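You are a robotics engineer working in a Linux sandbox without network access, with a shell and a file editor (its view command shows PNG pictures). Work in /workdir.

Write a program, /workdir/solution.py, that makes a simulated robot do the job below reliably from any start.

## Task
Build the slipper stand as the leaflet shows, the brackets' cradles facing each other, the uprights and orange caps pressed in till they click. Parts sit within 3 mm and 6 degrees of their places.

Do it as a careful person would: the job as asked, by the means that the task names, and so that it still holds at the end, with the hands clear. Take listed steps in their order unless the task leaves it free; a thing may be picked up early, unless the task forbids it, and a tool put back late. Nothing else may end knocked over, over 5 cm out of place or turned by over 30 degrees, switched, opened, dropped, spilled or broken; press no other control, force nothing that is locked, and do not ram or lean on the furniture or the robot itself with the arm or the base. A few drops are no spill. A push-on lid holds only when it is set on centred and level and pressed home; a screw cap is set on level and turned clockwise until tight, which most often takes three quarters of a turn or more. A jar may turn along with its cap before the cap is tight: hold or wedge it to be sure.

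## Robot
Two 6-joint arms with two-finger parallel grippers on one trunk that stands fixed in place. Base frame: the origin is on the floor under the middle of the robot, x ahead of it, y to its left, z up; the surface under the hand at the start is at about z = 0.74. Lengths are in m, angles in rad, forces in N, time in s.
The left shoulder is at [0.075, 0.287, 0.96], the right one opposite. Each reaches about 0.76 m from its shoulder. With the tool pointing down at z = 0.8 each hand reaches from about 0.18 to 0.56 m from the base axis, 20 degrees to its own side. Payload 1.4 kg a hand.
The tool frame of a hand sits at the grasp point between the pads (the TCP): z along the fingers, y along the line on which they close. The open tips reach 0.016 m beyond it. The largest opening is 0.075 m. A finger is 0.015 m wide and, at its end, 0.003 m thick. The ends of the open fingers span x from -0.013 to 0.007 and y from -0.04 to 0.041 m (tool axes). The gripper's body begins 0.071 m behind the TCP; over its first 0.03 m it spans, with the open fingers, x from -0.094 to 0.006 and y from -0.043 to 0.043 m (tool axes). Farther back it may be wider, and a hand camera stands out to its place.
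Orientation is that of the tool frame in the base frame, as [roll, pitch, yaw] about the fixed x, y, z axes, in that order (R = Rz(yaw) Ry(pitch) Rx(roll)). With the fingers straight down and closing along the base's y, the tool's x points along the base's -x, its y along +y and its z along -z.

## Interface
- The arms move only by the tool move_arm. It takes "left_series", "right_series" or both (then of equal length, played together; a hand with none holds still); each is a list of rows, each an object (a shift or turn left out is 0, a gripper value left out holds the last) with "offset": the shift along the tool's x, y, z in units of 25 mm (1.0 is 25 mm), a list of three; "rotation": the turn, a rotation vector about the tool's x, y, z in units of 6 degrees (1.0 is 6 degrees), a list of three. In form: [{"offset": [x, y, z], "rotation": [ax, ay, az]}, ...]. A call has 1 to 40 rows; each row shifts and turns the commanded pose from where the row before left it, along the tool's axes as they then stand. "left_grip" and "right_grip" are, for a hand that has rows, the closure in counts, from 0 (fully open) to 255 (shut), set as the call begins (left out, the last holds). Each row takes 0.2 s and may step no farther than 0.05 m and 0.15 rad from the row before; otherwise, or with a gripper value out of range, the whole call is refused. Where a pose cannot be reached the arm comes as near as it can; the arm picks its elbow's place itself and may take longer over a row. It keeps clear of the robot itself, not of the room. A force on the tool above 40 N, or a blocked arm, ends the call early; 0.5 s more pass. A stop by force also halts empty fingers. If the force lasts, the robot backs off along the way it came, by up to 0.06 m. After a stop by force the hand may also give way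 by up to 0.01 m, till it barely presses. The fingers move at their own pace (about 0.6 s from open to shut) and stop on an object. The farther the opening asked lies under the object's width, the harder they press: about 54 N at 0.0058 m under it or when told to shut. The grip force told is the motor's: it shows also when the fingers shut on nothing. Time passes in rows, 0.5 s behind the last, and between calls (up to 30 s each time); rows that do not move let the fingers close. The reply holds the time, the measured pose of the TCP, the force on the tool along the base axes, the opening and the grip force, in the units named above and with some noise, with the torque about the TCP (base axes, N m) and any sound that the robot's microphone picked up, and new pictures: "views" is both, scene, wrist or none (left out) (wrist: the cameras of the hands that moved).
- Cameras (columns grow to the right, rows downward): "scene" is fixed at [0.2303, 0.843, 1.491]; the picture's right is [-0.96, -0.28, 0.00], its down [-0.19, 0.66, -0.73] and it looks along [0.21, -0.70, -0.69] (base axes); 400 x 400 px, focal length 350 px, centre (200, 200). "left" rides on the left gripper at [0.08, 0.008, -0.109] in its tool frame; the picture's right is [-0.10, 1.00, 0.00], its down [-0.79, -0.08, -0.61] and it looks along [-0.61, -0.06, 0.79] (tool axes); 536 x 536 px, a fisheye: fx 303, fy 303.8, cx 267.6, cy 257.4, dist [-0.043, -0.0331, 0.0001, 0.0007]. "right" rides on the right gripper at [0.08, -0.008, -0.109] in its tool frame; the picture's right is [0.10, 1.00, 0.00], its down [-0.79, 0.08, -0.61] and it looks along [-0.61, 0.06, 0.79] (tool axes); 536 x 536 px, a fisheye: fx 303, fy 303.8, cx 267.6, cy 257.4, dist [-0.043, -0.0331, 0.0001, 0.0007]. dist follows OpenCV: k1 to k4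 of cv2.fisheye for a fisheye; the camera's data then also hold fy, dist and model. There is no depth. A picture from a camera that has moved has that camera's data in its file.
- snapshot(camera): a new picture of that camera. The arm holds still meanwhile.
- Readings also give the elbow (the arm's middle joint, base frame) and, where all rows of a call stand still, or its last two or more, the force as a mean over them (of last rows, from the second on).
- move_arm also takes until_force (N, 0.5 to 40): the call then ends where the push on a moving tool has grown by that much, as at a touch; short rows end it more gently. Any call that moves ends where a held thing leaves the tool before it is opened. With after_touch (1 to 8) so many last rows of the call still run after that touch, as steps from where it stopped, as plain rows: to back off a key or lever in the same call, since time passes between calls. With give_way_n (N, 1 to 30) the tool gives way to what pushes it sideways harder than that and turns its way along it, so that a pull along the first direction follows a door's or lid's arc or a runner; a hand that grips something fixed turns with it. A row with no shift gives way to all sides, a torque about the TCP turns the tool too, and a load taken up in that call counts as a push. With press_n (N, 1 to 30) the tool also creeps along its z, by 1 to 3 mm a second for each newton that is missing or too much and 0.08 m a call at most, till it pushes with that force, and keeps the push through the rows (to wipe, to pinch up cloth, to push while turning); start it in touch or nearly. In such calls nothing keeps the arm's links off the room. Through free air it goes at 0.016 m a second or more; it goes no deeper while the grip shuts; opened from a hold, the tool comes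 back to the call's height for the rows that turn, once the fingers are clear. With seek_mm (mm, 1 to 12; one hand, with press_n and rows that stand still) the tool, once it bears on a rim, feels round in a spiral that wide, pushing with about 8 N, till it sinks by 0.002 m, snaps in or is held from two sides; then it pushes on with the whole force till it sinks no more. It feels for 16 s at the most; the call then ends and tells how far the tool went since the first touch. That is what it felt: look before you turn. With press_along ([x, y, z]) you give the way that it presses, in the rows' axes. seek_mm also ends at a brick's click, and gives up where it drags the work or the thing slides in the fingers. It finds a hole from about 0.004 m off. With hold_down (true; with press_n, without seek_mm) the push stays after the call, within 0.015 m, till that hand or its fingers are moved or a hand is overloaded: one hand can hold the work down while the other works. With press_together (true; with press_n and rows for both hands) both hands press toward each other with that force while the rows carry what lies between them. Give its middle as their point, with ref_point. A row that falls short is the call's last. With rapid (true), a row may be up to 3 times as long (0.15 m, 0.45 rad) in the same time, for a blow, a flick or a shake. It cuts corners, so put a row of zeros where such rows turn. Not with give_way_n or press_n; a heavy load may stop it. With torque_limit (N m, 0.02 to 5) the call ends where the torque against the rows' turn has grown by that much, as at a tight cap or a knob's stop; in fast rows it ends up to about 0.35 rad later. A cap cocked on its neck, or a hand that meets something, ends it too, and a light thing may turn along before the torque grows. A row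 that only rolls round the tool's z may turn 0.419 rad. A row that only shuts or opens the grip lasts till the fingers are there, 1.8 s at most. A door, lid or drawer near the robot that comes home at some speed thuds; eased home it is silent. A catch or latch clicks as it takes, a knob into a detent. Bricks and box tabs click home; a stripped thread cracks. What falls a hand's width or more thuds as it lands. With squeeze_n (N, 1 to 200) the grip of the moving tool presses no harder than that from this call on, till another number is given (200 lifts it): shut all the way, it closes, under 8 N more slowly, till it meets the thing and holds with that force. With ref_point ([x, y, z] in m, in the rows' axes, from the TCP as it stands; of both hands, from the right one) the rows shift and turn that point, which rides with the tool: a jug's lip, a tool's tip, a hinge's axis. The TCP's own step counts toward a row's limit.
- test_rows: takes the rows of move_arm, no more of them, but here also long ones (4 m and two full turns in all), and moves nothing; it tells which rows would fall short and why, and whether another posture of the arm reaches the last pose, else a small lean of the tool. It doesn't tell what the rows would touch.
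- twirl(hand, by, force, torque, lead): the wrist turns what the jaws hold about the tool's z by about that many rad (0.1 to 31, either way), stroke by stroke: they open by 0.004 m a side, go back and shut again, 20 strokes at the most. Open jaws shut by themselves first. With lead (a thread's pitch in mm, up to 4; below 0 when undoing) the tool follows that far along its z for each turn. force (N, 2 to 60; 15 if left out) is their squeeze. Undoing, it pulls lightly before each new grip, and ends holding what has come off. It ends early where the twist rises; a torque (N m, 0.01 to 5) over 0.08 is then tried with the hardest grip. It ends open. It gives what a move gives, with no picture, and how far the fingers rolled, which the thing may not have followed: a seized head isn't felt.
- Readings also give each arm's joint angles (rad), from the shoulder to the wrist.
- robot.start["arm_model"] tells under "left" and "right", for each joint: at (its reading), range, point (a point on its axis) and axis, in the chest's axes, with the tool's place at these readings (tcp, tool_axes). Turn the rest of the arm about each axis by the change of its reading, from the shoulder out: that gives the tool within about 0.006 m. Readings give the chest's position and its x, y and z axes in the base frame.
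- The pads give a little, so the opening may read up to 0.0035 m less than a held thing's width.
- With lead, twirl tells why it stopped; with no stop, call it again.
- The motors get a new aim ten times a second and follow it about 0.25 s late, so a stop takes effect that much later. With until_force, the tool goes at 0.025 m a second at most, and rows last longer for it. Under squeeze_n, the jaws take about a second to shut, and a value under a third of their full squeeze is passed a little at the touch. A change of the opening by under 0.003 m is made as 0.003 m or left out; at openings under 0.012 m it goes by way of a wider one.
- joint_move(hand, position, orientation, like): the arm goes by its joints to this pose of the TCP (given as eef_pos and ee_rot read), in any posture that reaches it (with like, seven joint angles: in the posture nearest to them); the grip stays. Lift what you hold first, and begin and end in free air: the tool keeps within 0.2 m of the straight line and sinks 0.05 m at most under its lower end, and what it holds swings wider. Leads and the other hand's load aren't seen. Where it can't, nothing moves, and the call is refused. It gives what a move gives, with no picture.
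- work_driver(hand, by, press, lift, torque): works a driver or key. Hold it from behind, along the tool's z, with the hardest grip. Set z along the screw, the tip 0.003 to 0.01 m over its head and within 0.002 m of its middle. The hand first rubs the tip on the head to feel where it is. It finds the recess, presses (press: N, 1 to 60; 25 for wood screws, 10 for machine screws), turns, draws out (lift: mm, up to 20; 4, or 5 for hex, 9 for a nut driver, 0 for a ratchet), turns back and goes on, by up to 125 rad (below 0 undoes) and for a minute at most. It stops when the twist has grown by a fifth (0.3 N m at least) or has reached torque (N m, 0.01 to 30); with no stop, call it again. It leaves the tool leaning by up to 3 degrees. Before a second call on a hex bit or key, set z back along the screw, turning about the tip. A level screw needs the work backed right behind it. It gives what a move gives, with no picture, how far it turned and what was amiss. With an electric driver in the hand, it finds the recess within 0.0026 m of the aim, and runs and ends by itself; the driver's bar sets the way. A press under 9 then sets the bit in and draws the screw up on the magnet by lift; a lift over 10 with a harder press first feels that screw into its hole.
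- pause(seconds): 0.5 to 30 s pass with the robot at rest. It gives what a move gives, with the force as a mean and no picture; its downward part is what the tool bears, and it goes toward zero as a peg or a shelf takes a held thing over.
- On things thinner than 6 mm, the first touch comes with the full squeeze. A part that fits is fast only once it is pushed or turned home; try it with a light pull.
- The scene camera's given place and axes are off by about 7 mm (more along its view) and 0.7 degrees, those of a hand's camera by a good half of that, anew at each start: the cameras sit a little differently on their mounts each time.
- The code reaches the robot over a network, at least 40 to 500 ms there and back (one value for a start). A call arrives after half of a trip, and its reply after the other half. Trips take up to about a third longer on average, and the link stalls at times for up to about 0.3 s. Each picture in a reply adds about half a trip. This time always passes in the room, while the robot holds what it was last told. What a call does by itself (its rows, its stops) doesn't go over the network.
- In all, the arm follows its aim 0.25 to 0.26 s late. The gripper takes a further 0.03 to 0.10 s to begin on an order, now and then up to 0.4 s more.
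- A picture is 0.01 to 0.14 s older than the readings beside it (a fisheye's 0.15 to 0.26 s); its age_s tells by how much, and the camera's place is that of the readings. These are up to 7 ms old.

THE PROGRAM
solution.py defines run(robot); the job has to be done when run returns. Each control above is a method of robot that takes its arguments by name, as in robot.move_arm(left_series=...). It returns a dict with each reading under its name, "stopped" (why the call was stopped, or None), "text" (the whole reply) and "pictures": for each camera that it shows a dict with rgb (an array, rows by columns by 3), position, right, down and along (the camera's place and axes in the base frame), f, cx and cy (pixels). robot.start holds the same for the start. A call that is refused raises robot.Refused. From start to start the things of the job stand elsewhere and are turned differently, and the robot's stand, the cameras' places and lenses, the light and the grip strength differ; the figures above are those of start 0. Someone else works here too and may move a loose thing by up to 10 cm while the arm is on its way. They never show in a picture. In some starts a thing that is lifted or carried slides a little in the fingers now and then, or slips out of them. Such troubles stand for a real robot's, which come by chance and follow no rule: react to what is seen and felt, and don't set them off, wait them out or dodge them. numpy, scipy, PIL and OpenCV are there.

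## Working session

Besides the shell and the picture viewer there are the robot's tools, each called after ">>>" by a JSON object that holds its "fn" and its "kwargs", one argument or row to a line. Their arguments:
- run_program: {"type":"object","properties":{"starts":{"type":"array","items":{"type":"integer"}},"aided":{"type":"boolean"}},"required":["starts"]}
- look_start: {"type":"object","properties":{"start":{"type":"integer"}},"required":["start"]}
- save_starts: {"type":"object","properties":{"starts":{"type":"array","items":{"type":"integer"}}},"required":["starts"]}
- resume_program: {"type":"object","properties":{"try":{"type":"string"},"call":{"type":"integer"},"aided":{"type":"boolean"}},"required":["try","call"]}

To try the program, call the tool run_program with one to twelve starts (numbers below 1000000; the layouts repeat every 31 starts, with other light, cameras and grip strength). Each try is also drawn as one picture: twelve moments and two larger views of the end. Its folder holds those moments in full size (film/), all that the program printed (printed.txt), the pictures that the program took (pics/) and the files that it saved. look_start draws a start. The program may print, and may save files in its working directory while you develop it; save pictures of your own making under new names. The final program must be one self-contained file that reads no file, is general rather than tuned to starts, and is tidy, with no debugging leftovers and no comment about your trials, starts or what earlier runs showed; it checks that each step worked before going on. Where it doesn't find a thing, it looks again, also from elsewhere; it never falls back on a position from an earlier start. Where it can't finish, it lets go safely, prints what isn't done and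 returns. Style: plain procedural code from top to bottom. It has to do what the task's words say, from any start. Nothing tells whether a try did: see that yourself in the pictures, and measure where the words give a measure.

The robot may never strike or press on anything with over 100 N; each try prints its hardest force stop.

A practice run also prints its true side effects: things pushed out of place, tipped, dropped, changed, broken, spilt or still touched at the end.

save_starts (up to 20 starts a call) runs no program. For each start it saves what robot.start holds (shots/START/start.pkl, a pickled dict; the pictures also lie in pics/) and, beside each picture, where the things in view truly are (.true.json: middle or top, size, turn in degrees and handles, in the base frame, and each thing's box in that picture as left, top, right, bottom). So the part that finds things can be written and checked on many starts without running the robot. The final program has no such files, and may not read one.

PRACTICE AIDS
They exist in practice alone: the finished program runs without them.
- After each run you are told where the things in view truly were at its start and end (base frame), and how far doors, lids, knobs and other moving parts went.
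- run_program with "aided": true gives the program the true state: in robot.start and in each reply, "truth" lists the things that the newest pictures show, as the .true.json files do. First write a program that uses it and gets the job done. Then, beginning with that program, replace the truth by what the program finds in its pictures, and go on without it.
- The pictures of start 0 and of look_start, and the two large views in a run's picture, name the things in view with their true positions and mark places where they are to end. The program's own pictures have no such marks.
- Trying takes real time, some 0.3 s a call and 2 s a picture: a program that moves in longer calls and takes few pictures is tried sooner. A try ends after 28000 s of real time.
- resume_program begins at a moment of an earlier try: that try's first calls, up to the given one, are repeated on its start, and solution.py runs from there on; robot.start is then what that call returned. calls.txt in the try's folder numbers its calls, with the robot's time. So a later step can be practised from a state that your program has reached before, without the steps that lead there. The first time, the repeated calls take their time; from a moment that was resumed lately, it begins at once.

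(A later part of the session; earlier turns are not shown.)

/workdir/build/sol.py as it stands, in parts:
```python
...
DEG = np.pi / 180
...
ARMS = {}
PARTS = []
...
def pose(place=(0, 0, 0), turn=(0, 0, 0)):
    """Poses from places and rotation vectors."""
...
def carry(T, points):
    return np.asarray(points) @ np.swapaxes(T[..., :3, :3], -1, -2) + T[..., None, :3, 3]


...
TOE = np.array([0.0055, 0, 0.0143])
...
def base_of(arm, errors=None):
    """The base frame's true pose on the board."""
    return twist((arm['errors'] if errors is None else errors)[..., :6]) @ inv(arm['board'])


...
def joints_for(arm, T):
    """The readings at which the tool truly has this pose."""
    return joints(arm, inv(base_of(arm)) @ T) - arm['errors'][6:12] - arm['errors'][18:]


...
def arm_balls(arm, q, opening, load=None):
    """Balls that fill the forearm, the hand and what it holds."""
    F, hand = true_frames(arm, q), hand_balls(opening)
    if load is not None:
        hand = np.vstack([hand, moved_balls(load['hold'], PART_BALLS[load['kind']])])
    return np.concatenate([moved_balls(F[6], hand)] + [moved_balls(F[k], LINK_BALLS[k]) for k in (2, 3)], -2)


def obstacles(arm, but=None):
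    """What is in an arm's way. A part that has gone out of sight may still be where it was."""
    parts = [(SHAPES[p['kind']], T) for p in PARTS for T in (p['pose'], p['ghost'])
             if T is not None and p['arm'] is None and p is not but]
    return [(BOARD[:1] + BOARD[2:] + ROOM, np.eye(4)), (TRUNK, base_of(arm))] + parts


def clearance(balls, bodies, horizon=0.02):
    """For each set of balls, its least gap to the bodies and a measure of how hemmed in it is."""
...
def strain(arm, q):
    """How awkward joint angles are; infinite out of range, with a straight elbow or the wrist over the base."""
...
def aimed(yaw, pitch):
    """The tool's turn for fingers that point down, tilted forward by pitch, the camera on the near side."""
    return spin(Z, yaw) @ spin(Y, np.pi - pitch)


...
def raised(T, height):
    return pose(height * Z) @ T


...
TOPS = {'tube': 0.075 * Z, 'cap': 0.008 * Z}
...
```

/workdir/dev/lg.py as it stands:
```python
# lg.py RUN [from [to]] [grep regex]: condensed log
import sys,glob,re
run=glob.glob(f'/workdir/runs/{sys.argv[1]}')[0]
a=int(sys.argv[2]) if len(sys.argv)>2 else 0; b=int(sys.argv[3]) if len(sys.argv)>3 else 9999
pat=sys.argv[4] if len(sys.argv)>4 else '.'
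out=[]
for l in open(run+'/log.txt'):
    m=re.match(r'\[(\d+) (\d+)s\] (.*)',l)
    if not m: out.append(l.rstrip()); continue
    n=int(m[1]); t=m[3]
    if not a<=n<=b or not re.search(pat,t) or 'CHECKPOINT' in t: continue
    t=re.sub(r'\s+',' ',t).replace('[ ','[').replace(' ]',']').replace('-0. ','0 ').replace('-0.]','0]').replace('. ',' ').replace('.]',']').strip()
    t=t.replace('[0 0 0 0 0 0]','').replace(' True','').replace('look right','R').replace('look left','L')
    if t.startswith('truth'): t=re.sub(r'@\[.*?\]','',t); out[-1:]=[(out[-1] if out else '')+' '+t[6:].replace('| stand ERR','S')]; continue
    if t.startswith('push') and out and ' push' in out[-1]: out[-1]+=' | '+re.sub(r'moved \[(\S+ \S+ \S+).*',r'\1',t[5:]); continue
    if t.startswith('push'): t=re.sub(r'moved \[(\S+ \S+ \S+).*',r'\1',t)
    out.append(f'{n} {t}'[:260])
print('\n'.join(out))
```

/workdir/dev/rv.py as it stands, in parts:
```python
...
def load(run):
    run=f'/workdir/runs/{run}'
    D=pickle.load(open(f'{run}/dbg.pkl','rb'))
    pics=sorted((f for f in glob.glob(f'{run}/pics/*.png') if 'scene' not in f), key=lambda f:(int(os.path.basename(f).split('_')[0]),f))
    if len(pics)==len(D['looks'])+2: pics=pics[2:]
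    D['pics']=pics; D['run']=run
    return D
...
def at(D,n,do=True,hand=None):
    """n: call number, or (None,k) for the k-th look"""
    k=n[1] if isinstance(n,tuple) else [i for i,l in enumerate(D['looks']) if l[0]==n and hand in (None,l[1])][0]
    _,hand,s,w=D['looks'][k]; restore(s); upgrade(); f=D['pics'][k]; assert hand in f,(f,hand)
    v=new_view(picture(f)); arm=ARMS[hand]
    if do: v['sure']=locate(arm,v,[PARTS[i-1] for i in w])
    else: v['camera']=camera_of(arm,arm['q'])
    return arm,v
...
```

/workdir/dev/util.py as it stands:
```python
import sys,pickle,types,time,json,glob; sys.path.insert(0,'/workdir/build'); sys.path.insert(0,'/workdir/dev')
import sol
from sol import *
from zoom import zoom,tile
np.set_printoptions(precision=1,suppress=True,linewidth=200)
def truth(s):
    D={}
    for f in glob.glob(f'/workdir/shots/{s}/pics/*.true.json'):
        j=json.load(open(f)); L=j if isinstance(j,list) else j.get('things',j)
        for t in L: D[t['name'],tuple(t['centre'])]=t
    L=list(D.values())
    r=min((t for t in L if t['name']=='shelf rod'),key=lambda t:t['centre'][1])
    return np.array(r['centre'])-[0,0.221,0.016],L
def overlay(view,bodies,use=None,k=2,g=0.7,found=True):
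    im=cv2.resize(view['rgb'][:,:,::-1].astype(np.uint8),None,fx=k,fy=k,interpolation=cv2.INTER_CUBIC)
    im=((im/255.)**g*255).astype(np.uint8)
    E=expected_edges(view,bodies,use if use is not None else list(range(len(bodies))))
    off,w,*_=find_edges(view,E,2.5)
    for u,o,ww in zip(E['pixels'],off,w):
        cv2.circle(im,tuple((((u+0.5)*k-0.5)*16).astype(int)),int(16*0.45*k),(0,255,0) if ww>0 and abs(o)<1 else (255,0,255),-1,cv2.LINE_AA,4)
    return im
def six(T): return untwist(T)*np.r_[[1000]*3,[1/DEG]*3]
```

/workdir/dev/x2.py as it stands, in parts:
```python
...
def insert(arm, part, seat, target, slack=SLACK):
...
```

>>> {"fn": "run_program", "kwargs": {
  "starts": [1001,1002,1003,1004,1005,1006,1007,1008,1009,1010,1011,1012]
}}

```text
start 1001: the program ran to its end; ended at 1203 s after 684 calls; force stops 0; side effects: none; picture: runs/022_start1001/film.png
truly, at the start (base frame, m): side bracket middle [0.405, -0.106, 0.772], turned -90.0 degrees; side bracket middle [0.405, -0.164, 0.772], turned 90.0 degrees; shelf rod middle [0.37, 0.331, 0.768], turned 0.0 degrees; shelf rod middle [0.37, 0.386, 0.768], turned 0.0 degrees; shelf rod middle [0.37, 0.441, 0.768], turned 0.0 degrees; shelf rod middle [0.37, 0.496, 0.768], turned 0.0 degrees; upright tube middle [0.405, -0.235, 0.827], turned -90.0 degrees; upright tube middle [0.405, -0.295, 0.827], turned -90.0 degrees; upright tube middle [0.485, -0.235, 0.827], turned -90.0 degrees; upright tube middle [0.485, -0.295, 0.827], turned -90.0 degrees; corner cap middle [0.32, -0.22, 0.764], turned 146.0 degrees; corner cap middle [0.339, -0.321, 0.764], turned 102.0 degrees; corner cap middle [0.446, -0.202, 0.764], turned 92.0 degrees; corner cap middle [0.232, -0.143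, 0.764], turned 21.0 degrees; slipper stand bottom middle [0.4, 0.11, 0.775], turned -90.0 degrees; slipper stand board middle [0.37, 0.11, 0.755], turned -90.0 degrees
truly, at the end (base frame, m): side bracket middle [0.402, 0.258, 0.928], turned -90.0 degrees; side bracket middle [0.4, -0.041, 0.928], turned 90.0 degrees; shelf rod middle [0.338, 0.11, 0.929], turned -90.0 degrees; shelf rod middle [0.464, 0.109, 0.929], turned -90.0 degrees; shelf rod middle [0.422, 0.109, 0.929], turned -90.0 degrees; shelf rod middle [0.38, 0.109, 0.929], turned -90.0 degrees; upright tube middle [0.495, -0.042, 0.853], turned -88.0 degrees; upright tube middle [0.306, 0.259, 0.853], turned -9.0 degrees; upright tube middle [0.305, -0.041, 0.853], turned 83.0 degrees; corner cap middle [0.497, 0.258, 0.95], turned -152.0 degrees; corner cap middle [0.495, -0.041, 0.95], turned 76.0 degrees; corner cap middle [0.307, 0.259, 0.95], turned 150.0 degrees; corner cap middle [0.305, -0.041, 0.95], turned -80.0 degrees; slipper stand bottom middle [0.4, 0.109, 0.775], turned -90.0 degrees; slipper stand board middle [0.37, 0.11, 0.755], turned -90.0 degrees
The stand is built.

start 1002: the program ran to its end; ended at 1226 s after 586 calls; force stops 0; side effects: none; picture: runs/022_start1002/film.png
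truly, at the start (base frame, m): side bracket middle [0.455, -0.056, 0.772], turned -90.0 degrees; side bracket middle [0.455, -0.114, 0.772], turned 90.0 degrees; shelf rod middle [0.42, 0.381, 0.768], turned 0.0 degrees; shelf rod middle [0.42, 0.436, 0.768], turned 0.0 degrees; shelf rod middle [0.42, 0.491, 0.768], turned 0.0 degrees; shelf rod middle [0.42, 0.546, 0.768], turned 0.0 degrees; upright tube middle [0.455, -0.185, 0.827], turned -90.0 degrees; upright tube middle [0.455, -0.245, 0.827], turned -90.0 degrees; upright tube middle [0.535, -0.185, 0.827], turned -90.0 degrees; upright tube middle [0.535, -0.245, 0.827], turned -90.0 degrees; corner cap middle [0.415, -0.204, 0.764], turned 123.0 degrees; corner cap middle [0.337, -0.251, 0.764], turned -30.0 degrees; corner cap middle [0.362, -0.183, 0.764], turned 156.0 degrees; corner cap middle [0.41, -0.257, 0.764], turned -3.0 degrees; slipper stand bottom middle [0.45, 0.16, 0.775], turned -90.0 degrees; slipper stand board middle [0.42, 0.16, 0.755], turned -90.0 degrees
truly, at the end (base frame, m): side bracket middle [0.452, 0.31, 0.928], turned -91.0 degrees; side bracket middle [0.445, 0.011, 0.928], turned 89.0 degrees; shelf rod middle [0.385, 0.163, 0.929], turned -91.0 degrees; shelf rod middle [0.511, 0.161, 0.929], turned -91.0 degrees; shelf rod middle [0.47, 0.162, 0.929], turned -91.0 degrees; shelf rod middle [0.428, 0.162, 0.929], turned -91.0 degrees; upright tube middle [0.356, 0.313, 0.853], turned -26.0 degrees; upright tube middle [0.35, 0.013, 0.853], turned -46.0 degrees; upright tube middle [0.54, 0.009, 0.853], turned -71.0 degrees; corner cap middle [0.54, 0.009, 0.95], turned 163.0 degrees; corner cap middle [0.357, 0.313, 0.95], turned 29.0 degrees; corner cap middle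 [0.547, 0.309, 0.95], turned -148.0 degrees; corner cap middle [0.35, 0.012, 0.95], turned 25.0 degrees; slipper stand bottom middle [0.448, 0.161, 0.775], turned -91.0 degrees; slipper stand board middle [0.42, 0.16, 0.755], turned -90.0 degrees
The stand is built.

start 1003: the program ran to its end; ended at 1317 s after 627 calls; force stops 0; side effects: none; picture: runs/022_start1003/film.png
truly, at the start (base frame, m): side bracket middle [0.505, -0.056, 0.772], turned -90.0 degrees; side bracket middle [0.505, -0.114, 0.772], turned 90.0 degrees; shelf rod middle [0.47, 0.381, 0.768], turned 0.0 degrees; shelf rod middle [0.47, 0.436, 0.768], turned 0.0 degrees; shelf rod middle [0.47, 0.491, 0.768], turned 0.0 degrees; shelf rod middle [0.47, 0.546, 0.768], turned 0.0 degrees; upright tube middle [0.505, -0.185, 0.827], turned -90.0 degrees; upright tube middle [0.505, -0.245, 0.827], turned -90.0 degrees; upright tube middle [0.585, -0.185, 0.827], turned -90.0 degrees; upright tube middle [0.585, -0.245, 0.827], turned -90.0 degrees; corner cap middle [0.356, -0.166, 0.764], turned 124.0 degrees; corner cap middle [0.345, -0.125, 0.768], turned -90.0 degrees; corner cap middle [0.457, -0.251, 0.764], turned -98.0 degrees; corner cap middle [0.381, -0.241, 0.764], turned -176.0 degrees; stiff brush middle [0.221, -0.798, 0.802], turned 79.0 degrees; slipper stand bottom middle [0.5, 0.16, 0.775], turned -90.0 degrees
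truly, at the end (base frame, m): side bracket middle [0.5, 0.311, 0.928], turned -91.0 degrees; side bracket middle [0.496, 0.012, 0.928], turned 89.0 degrees; shelf rod middle [0.435, 0.163, 0.929], turned -91.0 degrees; shelf rod middle [0.561, 0.162, 0.929], turned -91.0 degrees; shelf rod middle [0.519, 0.162, 0.929], turned -91.0 degrees; shelf rod middle [0.477, 0.163, 0.929], turned -91.0 degrees; upright tube middle [0.594, 0.31, 0.853], turned -40.0 degrees; upright tube middle [0.404, 0.312, 0.853], turned -46.0 degrees; upright tube middle [0.401, 0.012, 0.853], turned -56.0 degrees; upright tube middle [0.591, 0.01, 0.853], turned -78.0 degrees; corner cap middle [0.431, -0.2, 0.764], turned 42.0 degrees; corner cap middle [0.595, 0.311, 0.95], turned -32.0 degrees; corner cap middle [0.592, 0.011, 0.951], turned -99.0 degrees; corner cap middle [0.405, 0.313, 0.95], turned -110.0 degrees; slipper stand bottom middle [0.498, 0.161, 0.775], turned -91.0 degrees
Not done: 2 of the caps are not in their places.

start 1004: the program ran to its end; ended at 1183 s after 654 calls; force stops 0; side effects: none; picture: runs/022_start1004/film.png
truly, at the start (base frame, m): side bracket middle [0.305, -0.229, 0.77], turned -13.0 degrees; side bracket middle [0.41, -0.314, 0.77], turned -7.0 degrees; shelf rod middle [0.47, 0.281, 0.768], turned 0.0 degrees; shelf rod middle [0.47, 0.336, 0.768], turned 0.0 degrees; shelf rod middle [0.47, 0.391, 0.768], turned 0.0 degrees; shelf rod middle [0.47, 0.446, 0.768], turned 0.0 degrees; upright tube middle [0.505, -0.285, 0.827], turned -90.0 degrees; upright tube middle [0.505, -0.345, 0.827], turned -90.0 degrees; upright tube middle [0.585, -0.285, 0.827], turned -90.0 degrees; upright tube middle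 [0.585, -0.345, 0.827], turned -90.0 degrees; corner cap middle [0.478, -0.212, 0.764], turned 62.0 degrees; corner cap middle [0.344, -0.366, 0.764], turned -33.0 degrees; corner cap middle [0.542, -0.255, 0.764], turned 103.0 degrees; corner cap middle [0.583, -0.211, 0.764], turned 145.0 degrees; slipper stand bottom middle [0.5, 0.06, 0.775], turned -90.0 degrees; slipper stand board middle [0.47, 0.06, 0.755], turned -90.0 degrees
truly, at the end (base frame, m): side bracket middle [0.498, 0.211, 0.928], turned -90.0 degrees; side bracket middle [0.498, -0.088, 0.928], turned 90.0 degrees; shelf rod middle [0.435, 0.062, 0.929], turned -90.0 degrees; shelf rod middle [0.561, 0.062, 0.929], turned -90.0 degrees; shelf rod middle [0.519, 0.062, 0.929], turned -90.0 degrees; shelf rod middle [0.477, 0.062, 0.929], turned -90.0 degrees; upright tube middle [0.593, 0.211, 0.853], turned -22.0 degrees; upright tube middle [0.403, 0.212, 0.853], turned -25.0 degrees; upright tube middle [0.593, -0.089, 0.853], turned -69.0 degrees; upright tube middle [0.403, -0.088, 0.853], turned -48.0 degrees; corner cap middle [0.593, 0.212, 0.95], turned 112.0 degrees; corner cap middle [0.403, -0.088, 0.95], turned 76.0 degrees; corner cap middle [0.593, -0.089, 0.95], turned 98.0 degrees; corner cap middle [0.403, 0.212, 0.95], turned -170.0 degrees
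The stand is built.

start 1005: the program ran to its end; ended at 1186 s after 621 calls; force stops 0; side effects: none; picture: runs/022_start1005/film.png
truly, at the start (base frame, m): side bracket middle [0.555, -0.206, 0.772], turned -90.0 degrees; side bracket middle [0.555, -0.264, 0.772], turned 90.0 degrees; shelf rod middle [0.52, 0.231, 0.768], turned 0.0 degrees; shelf rod middle [0.52, 0.286, 0.768], turned 0.0 degrees; shelf rod middle [0.52, 0.341, 0.768], turned 0.0 degrees; shelf rod middle [0.52, 0.396, 0.768], turned 0.0 degrees; upright tube middle [0.555, -0.335, 0.827], turned -90.0 degrees; upright tube middle [0.555, -0.395, 0.827], turned -90.0 degrees; upright tube middle [0.635, -0.335, 0.827], turned -90.0 degrees; upright tube middle [0.635, -0.395, 0.827], turned -90.0 degrees; corner cap middle [0.415, -0.234, 0.764], turned 64.0 degrees; corner cap middle [0.473, -0.358, 0.764], turned 134.0 degrees; corner cap middle [0.413, -0.429, 0.764], turned 165.0 degrees; corner cap middle [0.458, -0.415, 0.764], turned 116.0 degrees; slipper stand bottom middle [0.55, 0.01, 0.775], turned -90.0 degrees; slipper stand board middle [0.52, 0.01, 0.755], turned -90.0 degrees
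truly, at the end (base frame, m): side bracket middle [0.549, 0.158, 0.928], turned -90.0 degrees; side bracket middle [0.552, -0.14, 0.928], turned 91.0 degrees; shelf rod middle [0.488, 0.009, 0.929], turned -90.0 degrees; shelf rod middle [0.613, 0.01, 0.929], turned -90.0 degrees; shelf rod middle [0.572, 0.01, 0.929], turned -89.0 degrees; shelf rod middle [0.53, 0.01, 0.929], turned -90.0 degrees; upright tube middle [0.644, 0.159, 0.853], turned -18.0 degrees; upright tube middle [0.454, 0.158, 0.853], turned -28.0 degrees; upright tube middle [0.647, -0.14, 0.853], turned -71.0 degrees; upright tube middle [0.457, -0.142, 0.853], turned -49.0 degrees; corner cap middle [0.644, 0.16, 0.95], turned 96.0 degrees; corner cap middle [0.454, 0.158, 0.95], turned -163.0 degrees; corner cap middle [0.457, -0.142, 0.95], turned -149.0 degrees; corner cap middle [0.647, -0.14, 0.95], turned 136.0 degrees
The stand is built.

start 1006: the program ran to its end; ended at 1610 s after 769 calls; force stops 0; side effects: none; picture: runs/022_start1006/film.png
truly, at the start (base frame, m): side bracket middle [0.555, -0.206, 0.772], turned -90.0 degrees; side bracket middle [0.631, -0.268, 0.77], turned 104.0 degrees; shelf rod middle [0.52, 0.231, 0.768], turned 0.0 degrees; shelf rod middle [0.52, 0.286, 0.768], turned 0.0 degrees; shelf rod middle [0.52, 0.341, 0.768], turned 0.0 degrees; shelf rod middle [0.52, 0.396, 0.768], turned 0.0 degrees; upright tube middle [0.555, -0.335, 0.827], turned -90.0 degrees; upright tube middle [0.555, -0.395, 0.827], turned -90.0 degrees; upright tube middle [0.635, -0.335, 0.827], turned -90.0 degrees; upright tube middle [0.635, -0.395, 0.827], turned -90.0 degrees; corner cap middle [0.458, -0.375, 0.764], turned 164.0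 degrees; corner cap middle [0.457, -0.32, 0.764], turned 29.0 degrees; corner cap middle [0.405, -0.362, 0.764], turned -11.0 degrees; corner cap middle [0.453, -0.506, 0.751], turned -82.0 degrees; slipper stand bottom middle [0.55, 0.01, 0.775], turned -90.0 degrees; slipper stand board middle [0.52, 0.01, 0.755], turned -90.0 degrees
truly, at the end (base frame, m): side bracket middle [0.548, 0.16, 0.928], turned -91.0 degrees; side bracket middle [0.545, -0.138, 0.928], turned 89.0 degrees; shelf rod middle [0.484, 0.011, 0.929], turned -90.0 degrees; shelf rod middle [0.61, 0.01, 0.929], turned -90.0 degrees; shelf rod middle [0.568, 0.01, 0.929], turned -90.0 degrees; shelf rod middle [0.525, 0.011, 0.929], turned -91.0 degrees; upright tube middle [0.643, 0.159, 0.853], turned -24.0 degrees; upright tube middle [0.453, 0.162, 0.853], turned -29.0 degrees; upright tube middle [0.64, -0.141, 0.853], turned -71.0 degrees; upright tube middle [0.45, -0.138, 0.853], turned -52.0 degrees; corner cap middle [0.45, -0.138, 0.95], turned -150.0 degrees; corner cap middle [0.643, 0.159, 0.95], turned 170.0 degrees; corner cap middle [0.64, -0.14, 0.95], turned -154.0 degrees; corner cap middle [0.453, 0.161, 0.95], turned -124.0 degrees
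The stand is built.

start 1007: the program ran to its end; ended at 1398 s after 878 calls; force stops 0; side effects: none; picture: runs/022_start1007/film.png
truly, at the start (base frame, m): side bracket middle [0.475, -0.466, 0.752], turned -87.0 degrees; side bracket middle [0.405, -0.264, 0.772], turned 90.0 degrees; shelf rod middle [0.37, 0.231, 0.768], turned 0.0 degrees; shelf rod middle [0.37, 0.286, 0.768], turned 0.0 degrees; shelf rod middle [0.37, 0.341, 0.768], turned 0.0 degrees; shelf rod middle [0.37, 0.396, 0.768], turned 0.0 degrees; upright tube middle [0.405, -0.335, 0.827], turned -90.0 degrees; upright tube middle [0.405, -0.395, 0.827], turned -90.0 degrees; upright tube middle [0.485, -0.335, 0.827], turned -90.0 degrees; upright tube middle [0.485, -0.395, 0.827], turned -90.0 degrees; corner cap middle [0.321, -0.36, 0.764], turned 79.0 degrees; corner cap middle [0.245, -0.275, 0.768], turned -90.0 degrees; corner cap middle [0.256, -0.362, 0.764], turned -79.0 degrees; corner cap middle [0.332, -0.407, 0.764], turned 106.0 degrees; slipper stand bottom middle [0.4, 0.01, 0.775], turned -90.0 degrees; slipper stand board middle [0.37, 0.01, 0.755], turned -90.0 degrees
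truly, at the end (base frame, m): side bracket middle [0.4, 0.163, 0.928], turned -91.0 degrees; side bracket middle [0.397, -0.136, 0.928], turned 89.0 degrees; shelf rod middle [0.336, 0.015, 0.929], turned -91.0 degrees; shelf rod middle [0.462, 0.014, 0.929], turned -90.0 degrees; shelf rod middle [0.42, 0.014, 0.929], turned -91.0 degrees; shelf rod middle [0.378, 0.014, 0.929], turned -91.0 degrees; upright tube middle [0.305, 0.164, 0.853], turned 99.0 degrees; upright tube middle [0.492, -0.138, 0.853], turned 103.0 degrees; upright tube middle [0.495, 0.162, 0.853], turned -29.0 degrees; upright tube middle [0.302, -0.136, 0.853], turned -73.0 degrees; corner cap middle [0.492, -0.138, 0.95], turned 155.0 degrees; corner cap middle [0.495, 0.162, 0.95], turned -10.0 degrees; corner cap middle [0.302, -0.136, 0.95], turned 24.0 degrees; corner cap middle [0.305, 0.164, 0.95], turned -133.0 degrees; blue football shirt middle [0.566, 0.55, 0.782], its own corners (two of the hem, then the upper outer ends) [[0.502, 0.557, 0.746], [0.581, 0.574, 0.745], [0.594, 0.476, 0.77], [0.511, 0.601, 0.745]], the middle of its top edge [0.659, 0.49, 0.746], 15% lying open; small laundry basket middle [0.565, 0.545, 0.782], turned -90.0 degrees
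The stand is built.

start 1008: the program ran to its end; ended at 1181 s after 602 calls; force stops 0; side effects: none; picture: runs/022_start1008/film.png
truly, at the start (base frame, m): side bracket middle [0.455, -0.106, 0.772], turned -90.0 degrees; side bracket middle [0.455, -0.164, 0.772], turned 90.0 degrees; shelf rod middle [0.42, 0.331, 0.768], turned 0.0 degrees; shelf rod middle [0.42, 0.386, 0.768], turned 0.0 degrees; shelf rod middle [0.42, 0.441, 0.768], turned 0.0 degrees; shelf rod middle [0.42, 0.496, 0.768], turned 0.0 degrees; upright tube middle [0.455, -0.235, 0.827], turned -90.0 degrees; upright tube middle [0.455, -0.295, 0.827], turned -90.0 degrees; upright tube middle [0.535, -0.235, 0.827], turned -90.0 degrees; upright tube middle [0.535, -0.295, 0.827], turned -90.0 degrees; corner cap middle [0.286, -0.145, 0.764], turned 141.0 degrees; corner cap middle [0.419, -0.285, 0.764], turned -112.0 degrees; corner cap middle [0.411, -0.23, 0.764], turned 162.0 degrees; corner cap middle [0.341, -0.296, 0.764], turned -126.0 degrees; slipper stand bottom middle [0.45, 0.11, 0.775], turned -90.0 degrees; slipper stand board middle [0.42, 0.11, 0.755], turned -90.0 degrees
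truly, at the end (base frame, m): side bracket middle [0.449, 0.258, 0.928], turned -90.0 degrees; side bracket middle [0.451, -0.041, 0.928], turned 91.0 degrees; shelf rod middle [0.387, 0.109, 0.929], turned -90.0 degrees; shelf rod middle [0.513, 0.11, 0.929], turned -90.0 degrees; shelf rod middle [0.472, 0.109, 0.929], turned -90.0 degrees; shelf rod middle [0.43, 0.109, 0.929], turned -90.0 degrees; upright tube middle [0.354, 0.257, 0.853], turned -28.0 degrees; upright tube middle [0.356, -0.042, 0.853], turned -73.0 degrees; upright tube middle [0.546, -0.041, 0.853], turned -70.0 degrees; corner cap middle [0.544, 0.259, 0.95], turned -133.0 degrees; corner cap middle [0.546, -0.04, 0.95], turned -78.0 degrees; corner cap middle [0.354, 0.257, 0.95], turned -145.0 degrees; corner cap middle [0.356, -0.042, 0.95], turned -100.0 degrees; slipper stand bottom middle [0.45, 0.108, 0.775], turned -90.0 degrees
The stand is built.

start 1009: the program ran to its end; ended at 1166 s after 570 calls; force stops 0; side effects: none; picture: runs/022_start1009/film.png
truly, at the start (base frame, m): side bracket middle [0.405, -0.206, 0.772], turned -90.0 degrees; side bracket middle [0.494, -0.245, 0.77], turned 89.0 degrees; shelf rod middle [0.37, 0.231, 0.768], turned 0.0 degrees; shelf rod middle [0.37, 0.286, 0.768], turned 0.0 degrees; shelf rod middle [0.37, 0.341, 0.768], turned 0.0 degrees; shelf rod middle [0.37, 0.396, 0.768], turned 0.0 degrees; upright tube middle [0.405, -0.335, 0.827], turned -90.0 degrees; upright tube middle [0.405, -0.395, 0.827], turned -90.0 degrees; upright tube middle [0.485, -0.335, 0.827], turned -90.0 degrees; upright tube middle [0.485, -0.395, 0.827], turned -90.0 degrees; corner cap middle [0.352, -0.32, 0.764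], turned 64.0 degrees; corner cap middle [0.319, -0.405, 0.764], turned 32.0 degrees; corner cap middle [0.285, -0.343, 0.764], turned 169.0 degrees; corner cap middle [0.446, -0.339, 0.764], turned 87.0 degrees; slipper stand bottom middle [0.4, 0.01, 0.775], turned -90.0 degrees; slipper stand board middle [0.37, 0.01, 0.755], turned -90.0 degrees
truly, at the end (base frame, m): side bracket middle [0.399, 0.16, 0.928], turned -89.0 degrees; side bracket middle [0.403, -0.139, 0.928], turned 91.0 degrees; shelf rod middle [0.337, 0.01, 0.929], turned -89.0 degrees; shelf rod middle [0.464, 0.011, 0.929], turned -89.0 degrees; shelf rod middle [0.422, 0.011, 0.929], turned -89.0 degrees; shelf rod middle [0.38, 0.011, 0.929], turned -89.0 degrees; upright tube middle [0.497, -0.139, 0.853], turned 105.0 degrees; upright tube middle [0.303, 0.159, 0.853], turned -18.0 degrees; upright tube middle [0.307, -0.141, 0.853], turned -91.0 degrees; corner cap middle [0.304, 0.159, 0.95], turned 88.0 degrees; corner cap middle [0.498, -0.139, 0.95], turned 114.0 degrees; corner cap middle [0.308, -0.141, 0.95], turned -99.0 degrees; corner cap middle [0.494, 0.161, 0.95], turned 159.0 degrees; blue football shirt middle [0.566, 0.55, 0.782], its own corners (two of the hem, then the upper outer ends) [[0.502, 0.557, 0.746], [0.581, 0.574, 0.745], [0.594, 0.476, 0.77], [0.511, 0.601, 0.745]], the middle of its top edge [0.659, 0.49, 0.746], 15% lying open; small laundry basket middle [0.565, 0.545, 0.782], turned -90.0 degrees
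The stand is built.

start 1010: the program ran to its end; ended at 1344 s after 806 calls; force stops 0; side effects: none; picture: runs/022_start1010/film.png
truly, at the start (base frame, m): side bracket middle [0.555, -0.205, 0.772], turned -90.0 degrees; side bracket middle [0.555, -0.264, 0.772], turned 90.0 degrees; shelf rod middle [0.52, 0.231, 0.768], turned 0.0 degrees; shelf rod middle [0.52, 0.286, 0.768], turned 0.0 degrees; shelf rod middle [0.52, 0.341, 0.768], turned 0.0 degrees; shelf rod middle [0.52, 0.396, 0.768], turned 0.0 degrees; upright tube middle [0.555, -0.335, 0.827], turned -90.0 degrees; upright tube middle [0.555, -0.395, 0.827], turned -90.0 degrees; upright tube middle [0.635, -0.335, 0.827], turned -90.0 degrees; upright tube middle [0.635, -0.395, 0.827], turned -90.0 degrees; corner cap middle [0.395, -0.215, 0.768], turned -90.0 degrees; corner cap middle [0.377, -0.302, 0.764], turned 149.0 degrees; corner cap middle [0.479, -0.334, 0.764], turned -103.0 degrees; corner cap middle [0.488, -0.417, 0.764], turned 158.0 degrees
truly, at the end (base frame, m): side bracket middle [0.537, 0.163, 0.928], turned -88.0 degrees; side bracket middle [0.548, -0.136, 0.928], turned 92.0 degrees; shelf rod middle [0.48, 0.012, 0.929], turned -88.0 degrees; shelf rod middle [0.606, 0.016, 0.929], turned -88.0 degrees; shelf rod middle [0.564, 0.014, 0.929], turned -88.0 degrees; shelf rod middle [0.522, 0.013, 0.929], turned -88.0 degrees; upright tube middle [0.632, 0.167, 0.853], turned -6.0 degrees; upright tube middle [0.643, -0.133, 0.853], turned -55.0 degrees; upright tube middle [0.453, -0.139, 0.853], turned -57.0 degrees; corner cap middle [0.632, 0.167, 0.95], turned -48.0 degrees; corner cap middle [0.453, -0.14, 0.95], turned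 -90.0 degrees; corner cap middle [0.643, -0.132, 0.95], turned -73.0 degrees; corner cap middle [0.442, 0.161, 0.95], turned -129.0 degrees
The stand is built.

start 1011: the program ran to its end; ended at 1122 s after 624 calls; force stops 0; side effects: none; picture: runs/022_start1011/film.png
truly, at the start (base frame, m): side bracket middle [0.405, -0.156, 0.772], turned -90.0 degrees; side bracket middle [0.405, -0.214, 0.772], turned 90.0 degrees; shelf rod middle [0.37, 0.281, 0.768], turned 0.0 degrees; shelf rod middle [0.37, 0.336, 0.768], turned 0.0 degrees; shelf rod middle [0.37, 0.391, 0.768], turned 0.0 degrees; shelf rod middle [0.37, 0.446, 0.768], turned 0.0 degrees; upright tube middle [0.405, -0.285, 0.827], turned -90.0 degrees; upright tube middle [0.405, -0.345, 0.827], turned -90.0 degrees; upright tube middle [0.485, -0.285, 0.827], turned -90.0 degrees; upright tube middle [0.485, -0.345, 0.827], turned -90.0 degrees; corner cap middle [0.266, -0.224, 0.764], turned -155.0 degrees; corner cap middle [0.349, -0.26, 0.764], turned -37.0 degrees; corner cap middle [0.35, -0.349, 0.764], turned 83.0 degrees; corner cap middle [0.28, -0.328, 0.764], turned -90.0 degrees; slipper stand bottom middle [0.4, 0.06, 0.775], turned -90.0 degrees; slipper stand board middle [0.37, 0.06, 0.755], turned -90.0 degrees
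truly, at the end (base frame, m): side bracket middle [0.4, 0.213, 0.928], turned -91.0 degrees; side bracket middle [0.395, -0.086, 0.928], turned 89.0 degrees; shelf rod middle [0.334, 0.065, 0.929], turned -91.0 degrees; shelf rod middle [0.461, 0.063, 0.929], turned -91.0 degrees; shelf rod middle [0.419, 0.063, 0.929], turned -91.0 degrees; shelf rod middle [0.376, 0.063, 0.929], turned -91.0 degrees; upright tube middle [0.495, 0.211, 0.853], turned -2.0 degrees; upright tube middle [0.49, -0.089, 0.853], turned -79.0 degrees; upright tube middle [0.305, 0.214, 0.853], turned -16.0 degrees; upright tube middle [0.3, -0.086, 0.853], turned 89.0 degrees; corner cap middle [0.49, -0.088, 0.95], turned 98.0 degrees; corner cap middle [0.495, 0.212, 0.95], turned -4.0 degrees; corner cap middle [0.305, 0.215, 0.95], turned -146.0 degrees; corner cap middle [0.3, -0.085, 0.95], turned 49.0 degrees; blue football shirt middle [0.566, 0.6, 0.782], its own corners (two of the hem, then the upper outer ends) [[0.502, 0.607, 0.746], [0.581, 0.624, 0.745], [0.594, 0.526, 0.77], [0.511, 0.651, 0.745]], the middle of its top edge [0.659, 0.54, 0.746], 15% lying open; small laundry basket middle [0.565, 0.595, 0.782], turned -90.0 degrees
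The stand is built.

start 1012: the program ran to its end; ended at 1177 s after 655 calls; force stops 0; side effects: none; picture: runs/022_start1012/film.png
truly, at the start (base frame, m): side bracket middle [0.505, -0.255, 0.772], turned -90.0 degrees; side bracket middle [0.505, -0.314, 0.772], turned 90.0 degrees; shelf rod middle [0.47, 0.181, 0.768], turned 0.0 degrees; shelf rod middle [0.47, 0.236, 0.768], turned 0.0 degrees; shelf rod middle [0.47, 0.291, 0.768], turned 0.0 degrees; shelf rod middle [0.47, 0.346, 0.768], turned 0.0 degrees; upright tube middle [0.505, -0.385, 0.827], turned -90.0 degrees; upright tube middle [0.505, -0.445, 0.827], turned -90.0 degrees; upright tube middle [0.585, -0.385, 0.827], turned -90.0 degrees; upright tube middle [0.585, -0.445, 0.827], turned -90.0 degrees; corner cap middle [0.369, -0.264, 0.764], turned 75.0 degrees; corner cap middle [0.385, -0.362, 0.764], turned -113.0 degrees; corner cap middle [0.444, -0.372, 0.764], turned -110.0 degrees; corner cap middle [0.377, -0.421, 0.764], turned -6.0 degrees; blue football shirt middle [0.666, 0.5, 0.782], its own corners (two of the hem, then the upper outer ends) [[0.602, 0.508, 0.746], [0.681, 0.524, 0.745], [0.694, 0.427, 0.77], [0.611, 0.551, 0.745]], the middle of its top edge [0.758, 0.44, 0.746], 15% lying open; small laundry basket middle [0.665, 0.495, 0.782], turned -90.0 degrees
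truly, at the end (base frame, m): side bracket middle [0.5, 0.114, 0.928], turned -90.0 degrees; side bracket middle [0.503, -0.185, 0.928], turned 90.0 degrees; shelf rod middle [0.439, -0.036, 0.929], turned -89.0 degrees; shelf rod middle [0.523, -0.035, 0.929], turned -89.0 degrees; shelf rod middle [0.565, -0.035, 0.929], turned -89.0 degrees; shelf rod middle [0.48, -0.035, 0.929], turned -90.0 degrees; upright tube middle [0.595, 0.114, 0.853], turned -40.0 degrees; upright tube middle [0.405, 0.113, 0.853], turned -33.0 degrees; upright tube middle [0.598, -0.186, 0.853], turned -73.0 degrees; upright tube middle [0.408, -0.187, 0.853], turned -75.0 degrees; corner cap middle [0.595, 0.115, 0.95], turned 86.0 degrees; corner cap middle [0.598, -0.185, 0.95], turned -128.0 degrees; corner cap middle [0.405, 0.113, 0.95], turned -59.0 degrees; corner cap middle [0.408, -0.187, 0.95], turned 12.0 degrees
The stand is built.
```

```bash
cd /workdir; python dev/lg.py 022_start1003 380 9999 'PLAN|INSPECT|LOST|PICK|PUT|MOVED|SEARCH|SHOVE|PRESS|SURVEY|TEXT' | cut -c1-150 | awk '{k=$2 $3; c[k]++; if (NR<48 || c[k]<2) print}' | head -70; python dev/lg.py 022_start1003 0 9999 'PLAN|INSPECT|LOST|SEARCH|SHOVE|PRESS_' | tail -8 | cut -c1-150
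```

```text
382 PICK w 0.0106
397 PUT
403 MOVED rod6 fresh
408 SURVEY rod rod6 111/116 rod7 81/82 rod8 95/95 rod9 105/107 rod6 133/135 rod7 93/94 rod8 100/102 rod9 54/54
408 PLAN cap14 left cost 9.9 grasp [-3 6 11 72 124 -26] to [124 152 201 0 0 59] final cpu 0
414 INSPECT cap14 [([-125, -285, 19, 0, 0, 10, 0, 10, 0], 22.3)]
414 PLAN cap14 left cost 9.9 grasp [-3 6 11 72 124 -26] to [124 151 201 0 0 60] final cpu 0
425 PICK w 0.0217
441 PRESS False
443 TEXT move_arm heard: snap
443 PRESS
444 PUT
448 MOVED cap14 clicked fresh
448 PLAN cap15 left cost 9.4 grasp [-1 5 12 100 119 -27] to [-66 153 201 0 0 90] final cpu 0
453 LOST cap15
453 PICK_OUT 2 cpu 1 cap15 [-41, -358, 12, -8, 6, 0, -6, -8, 0];
453 INSPECT cap15 [([-68, -147, 201, 0, 0, 10, 0, 10, 0], 0)]
453 PLAN cap13 left cost 11.3 grasp [-4 5 11 60 129 -22] to [-66 153 201 0 0 60] final cpu 0
457 INSPECT cap13 [([-89, -401, 15, 0, 0, 10, 0, 10, 0], 26.9)]
457 PLAN cap13 left cost 11.3 grasp [-4 5 11 60 129 -22] to [-66 153 201 0 0 60] final cpu 0
471 PICK w 0.0217
485 PRESS False
489 TEXT move_arm heard: snap
489 PRESS
490 PUT
494 MOVED cap13 clicked fresh
494 PLAN cap12 right cost 12.3 grasp [-7 -4 10 -34 126 16] to [122 -148 201 0 0 0] final cpu 0
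499 INSPECT cap12 [([-13, -411, 16, 0, 0, 10, 0, 10, 0], 27.1)]
499 PLAN cap12 right cost 12.3 grasp [-7 -4 10 -34 126 16] to [122 -148 201 0 0 0] final cpu 0
510 PICK w 0.0217
527 PRESS False
530 PRESS False
532 PUT
536 MOVED cap12 fresh
536 PRESS_HOME None
542 INSPECT cap12 [([122, -149, 202, 0, 0, 10, 0, 10, 0], 21.1)]
542 PRESS_HOME None
547 INSPECT cap12 [([122, -149, 202, 0, 0, 10, 0, 10, 0], 15.1)]
547 PRESS_HOME None
556 INSPECT cap12 [([122, -149, 202, 0, 0, 10, 0, 10, 0], 25.8)]
556 PRESS_HOME None
561 INSPECT cap12 [([122, -149, 202, 0, 0, 10, 0, 10, 0], 13.8)]
561 PRESS_HOME None
566 INSPECT cap12 [([122, -149, 202, 0, 0, 10, 0, 10, 0], 21.6)]
566 PRESS_HOME None
574 INSPECT cap12 [([122, -149, 202, 0, 0, 10, 0, 10, 0], 22.0)]
574 PRESS_HOME None
606 INSPECT cap12 [([122, -149, 202, 0, 0, 10, 0, 10, 0], 18.4)]
606 PRESS_HOME None
612 INSPECT cap12 [([122, -149, 202, 0, 0, 10, 0, 10, 0], 24.7)]
612 PRESS_HOME None
618 INSPECT cap12 [([122, -149, 202, 0, 0, 10, 0, 10, 0], 18.0)]
618 PRESS_HOME None
624 INSPECT cap12 [([122, -149, 202, 0, 0, 10, 0, 10, 0], 10.3)]
624 PRESS_HOME None
```

```bash
cd /workdir && python dev/lg.py 022_start1003 524 606 | grep -v "RESYNC\|INSPECT\| [RL] 0.[6-9]" | cut -c1-200 | head -50
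```

```text
525 lower (1.2 0.4 -13.2) (0.7 1.4 -12.1) (-0.6 -0.1 -13.6) (-0.6 -0.2 -13.4) (-0.4 -0.4 -11.7) (-0.5 -0.5 -9.1) (-0.6 -0.5 -9.1) (-0.7 -0.7 -8.9) end [-0.7 -0.7 -8.9 0.7 -0.2 0.1] F [-4.8 -1.8 2.1]
526 push 5 -1.6 -1.4 -6.4 | 9 -0.7 0.5 -0.2
527 PRESS False
528 push 13 -0.9 -0.7 -0.7 | 16 -0.9 0.5 -0.3 | 19 -0.8 -1.1 -2.6 | 22! moved  F [-1.9 -1.5 18.3] w 0.0217
530 PRESS False
531 push 0 3.7 1.2 2.5
532 PUT
533 push 0 0.1 -0.4 0.1
536 MOVED cap12 fresh
536 PRESS_HOME None
538 travel left 17s miss [-0.9 1.6 2.5] q [-27 47 42 47 9 11] w 0.0296
541 travel right 16s miss [2.3 -2.3 0.2] q [25 35 69 21 -21 -13] w 0.0296
542 PRESS_HOME None
543 travel right 3s miss [0.4 -1.7 -0.9] q [30 41 51 40 -8 -6] w 0.0296
546 travel left 17s miss [3.6 0.3 5.3] q [-23 39 62 27 23 18] w 0.0296
547 PRESS_HOME None
550 travel right 18s miss [1 -0.7 -0.9] q [28 43 55 28 -28 -17] w 0.0296
555 travel left 19s miss [1.5 0.5 2.1] q [-25 47 49 35 29 22] w 0.0296
556 PRESS_HOME None
557 travel left 4s miss [-5.5 -3 7.2] q [-23 35 71 20 14 12] w 0.0296
560 travel right 16s miss [0.3 0.8 1.4] q [28 39 55 39 -10 -7] w 0.0296
561 PRESS_HOME None
562 travel right 3s miss [-4.2 0.5 -12.9] q [22 41 57 28 -32 -20] w 0.0296
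565 travel left 18s miss [0.6 1 0.1] q [-25 46 43 48 18 20] w 0.0296
566 PRESS_HOME None
569 travel right 19s miss [2.1 -2.8 1.7] q [23 47 48 33 -31 -20] w 0.0296
573 travel left 18s miss [0.7 -0.3 1.4] q [-29 41 52 42 8 10] w 0.0296
574 PRESS_HOME None
575 travel left 3s miss [-6 -5.6 8.5] q [-19 37 67 23 17 13] w 0.0296
578 travel right 16s miss [-0.4 -0.7 0.9] q [22 37 57 44 -29 -26] w 0.0296
579 PRESS_HOME None
580 travel right 2s miss [-1.2 0.4 -2.5] q [22 42 49 44 -21 -19] w 0.0296
583 travel left 17s miss [0.5 -0.9 2.4] q [-15 36 66 32 36 29] w 0.0296
584 PRESS_HOME None
586 travel right 16s miss [1.8 0.8 2.3] q [27 37 58 39 -18 -15] w 0.0296
590 travel left 18s miss [-1.9 0.1 -1.6] q [-18 47 47 38 35 28] w 0.0296
591 PRESS_HOME None
594 travel right 18s miss [0.8 -0.8 1.4] q [25 39 54 41 -19 -16] w 0.0296
597 travel left 17s miss [-0.2 0 -1] q [-17 43 54 36 35 28] w 0.0296
598 PRESS_HOME None
601 travel right 18s miss [0.3 0.5 -0.3] q [19 45 51 33 -35 -23] w 0.0296
605 travel left 18s miss [0.9 1.7 0.2] q [-22 42 49 51 27 30] w 0.0296
606 PRESS_HOME None
```

```bash
cd /workdir && cat dev/world.py | head -40; cat > /tmp/a.py <<'E'
import sys; sys.path.insert(0,'/workdir/dev')
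from rv import *
D=load('022_start1003'); arm,v=at(D,536); part=PARTS[11]
top=pose(carry(part['pose'],[TOPS['cap']])[0]); print(carry(inv(base_of(arm)),[top[:3,3]]))
for pitch in range(10,71,5):
    turns=aimed(np.arange(-120,121,10)*DEG,pitch*DEG+0*np.arange(25))@pose(-TOE); out=[]
    for arm in ARMS.values():
        tools=top@turns; q=joints_for(arm,np.array([tools,raised(tools,0.03)])); s=strain(arm,q).sum(0)
        c=clearance(arm_balls(arm,q[0],0),obstacles(arm,part))[0]; ok=np.isfinite(s)
        out.append((arm['hand'],int(ok.sum()),'elbow %.0f'%(q[:,:,2].min(0).max()/DEG),(c[ok]*1000).round().tolist()))
    print(pitch,out)
E
python /tmp/a.py
```

```text
import sys; sys.path.insert(0,'/workdir/dev')
from util import *
def true_pose(t,b):
    c=np.array(t['centre'])-b; yaw=t['yaw']*DEG; tilt=t['tilt']*DEG
    if 'bracket' in t['name']:
        if t['tilt']>60:
            R=spin(Z,(t['yaw']+90)*DEG)@spin(X,np.pi/2) if t['yaw']<0 else spin(Z,(t['yaw']-90)*DEG)@spin(X,-np.pi/2)
        else: R=spin(Z,yaw+np.pi/2)@spin(Y,-tilt*np.sign(yaw)*(t['tilt']>3))
        return pose(c)@R@pose(-0.02025*Z)
    if 'cap' in t['name']: return pose(c)@spin(Z,yaw)@spin(Y,tilt)@pose(0.00375*Z)
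def world(s):
    st=pickle.load(open(f'/workdir/shots/{s}/start.pkl','rb')); R=types.SimpleNamespace(start=st)
    ARMS.clear(); PARTS.clear(); b,L=truth(s)
    for h in ('left','right'): ARMS[h]=new_arm(R,h); ARMS[h]['board']=pose(b)
    new_part('bottom',pose(STAND_X*X))
    for x,y in HOLDERS: new_part('tube',pose((x,y,0.075)))
    for y in FORKS: new_part('rod',pose((0,y,0.016),Y*np.pi/2))
    for k in ('bracket','cap'):
        for t in L:
            if k in t['name']: new_part(k,true_pose(t,b))
    return b
[[0.6 0.  1. ]]
10 [('left', 0, 'elbow 13', []), ('right', 0, 'elbow 13', [])]
15 [('left', 0, 'elbow 13', []), ('right', 0, 'elbow 13', [])]
20 [('left', 0, 'elbow 13', []), ('right', 0, 'elbow 13', [])]
25 [('left', 0, 'elbow 13', []), ('right', 0, 'elbow 13', [])]
30 [('left', 0, 'elbow 13', []), ('right', 0, 'elbow 13', [])]
35 [('left', 0, 'elbow 13', []), ('right', 0, 'elbow 13', [])]
40 [('left', 0, 'elbow 13', []), ('right', 0, 'elbow 13', [])]
45 [('left', 0, 'elbow 13', []), ('right', 0, 'elbow 13', [])]
50 [('left', 5, 'elbow 43', [13.0, 13.0, 13.0, 13.0, 10.0]), ('right', 5, 'elbow 45', [10.0, 13.0, 13.0, 13.0, 13.0])]
55 [('left', 7, 'elbow 59', [10.0, 12.0, 10.0, 13.0, 11.0, 6.0, -3.0]), ('right', 7, 'elbow 60', [-4.0, 6.0, 13.0, 13.0, 13.0, 13.0, 13.0])]
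60 [('left', 9, 'elbow 70', [2.0, -4.0, -1.0, -4.0, 2.0, -2.0, -8.0, -8.0, -6.0]), ('right', 9, 'elbow 70', [-8.0, -8.0, -6.0, 13.0, 13.0, 13.0, 13.0, 13.0, 13.0])]
65 [('left', 10, 'elbow 79', [-7.0, -17.0, -11.0, -17.0, -9.0, -13.0, -17.0, -21.0, -6.0, 13.0]), ('right', 11, 'elbow 79', [-13.0, -17.0, -21.0, -6.0, 13.0, 13.0, 13.0, 13.0, 13.0, 13.0, 13.0])]
70 [('left', 11, 'elbow 86', [-27.0, -11.0, -29.0, -15.0, -30.0, -15.0, -18.0, -25.0, -27.0, -7.0, 13.0]), ('right', 11, 'elbow 87', [-18.0, -25.0, -27.0, -7.0, 13.0, 13.0, 13.0, 13.0, 13.0, 13.0, 13.0])]
```

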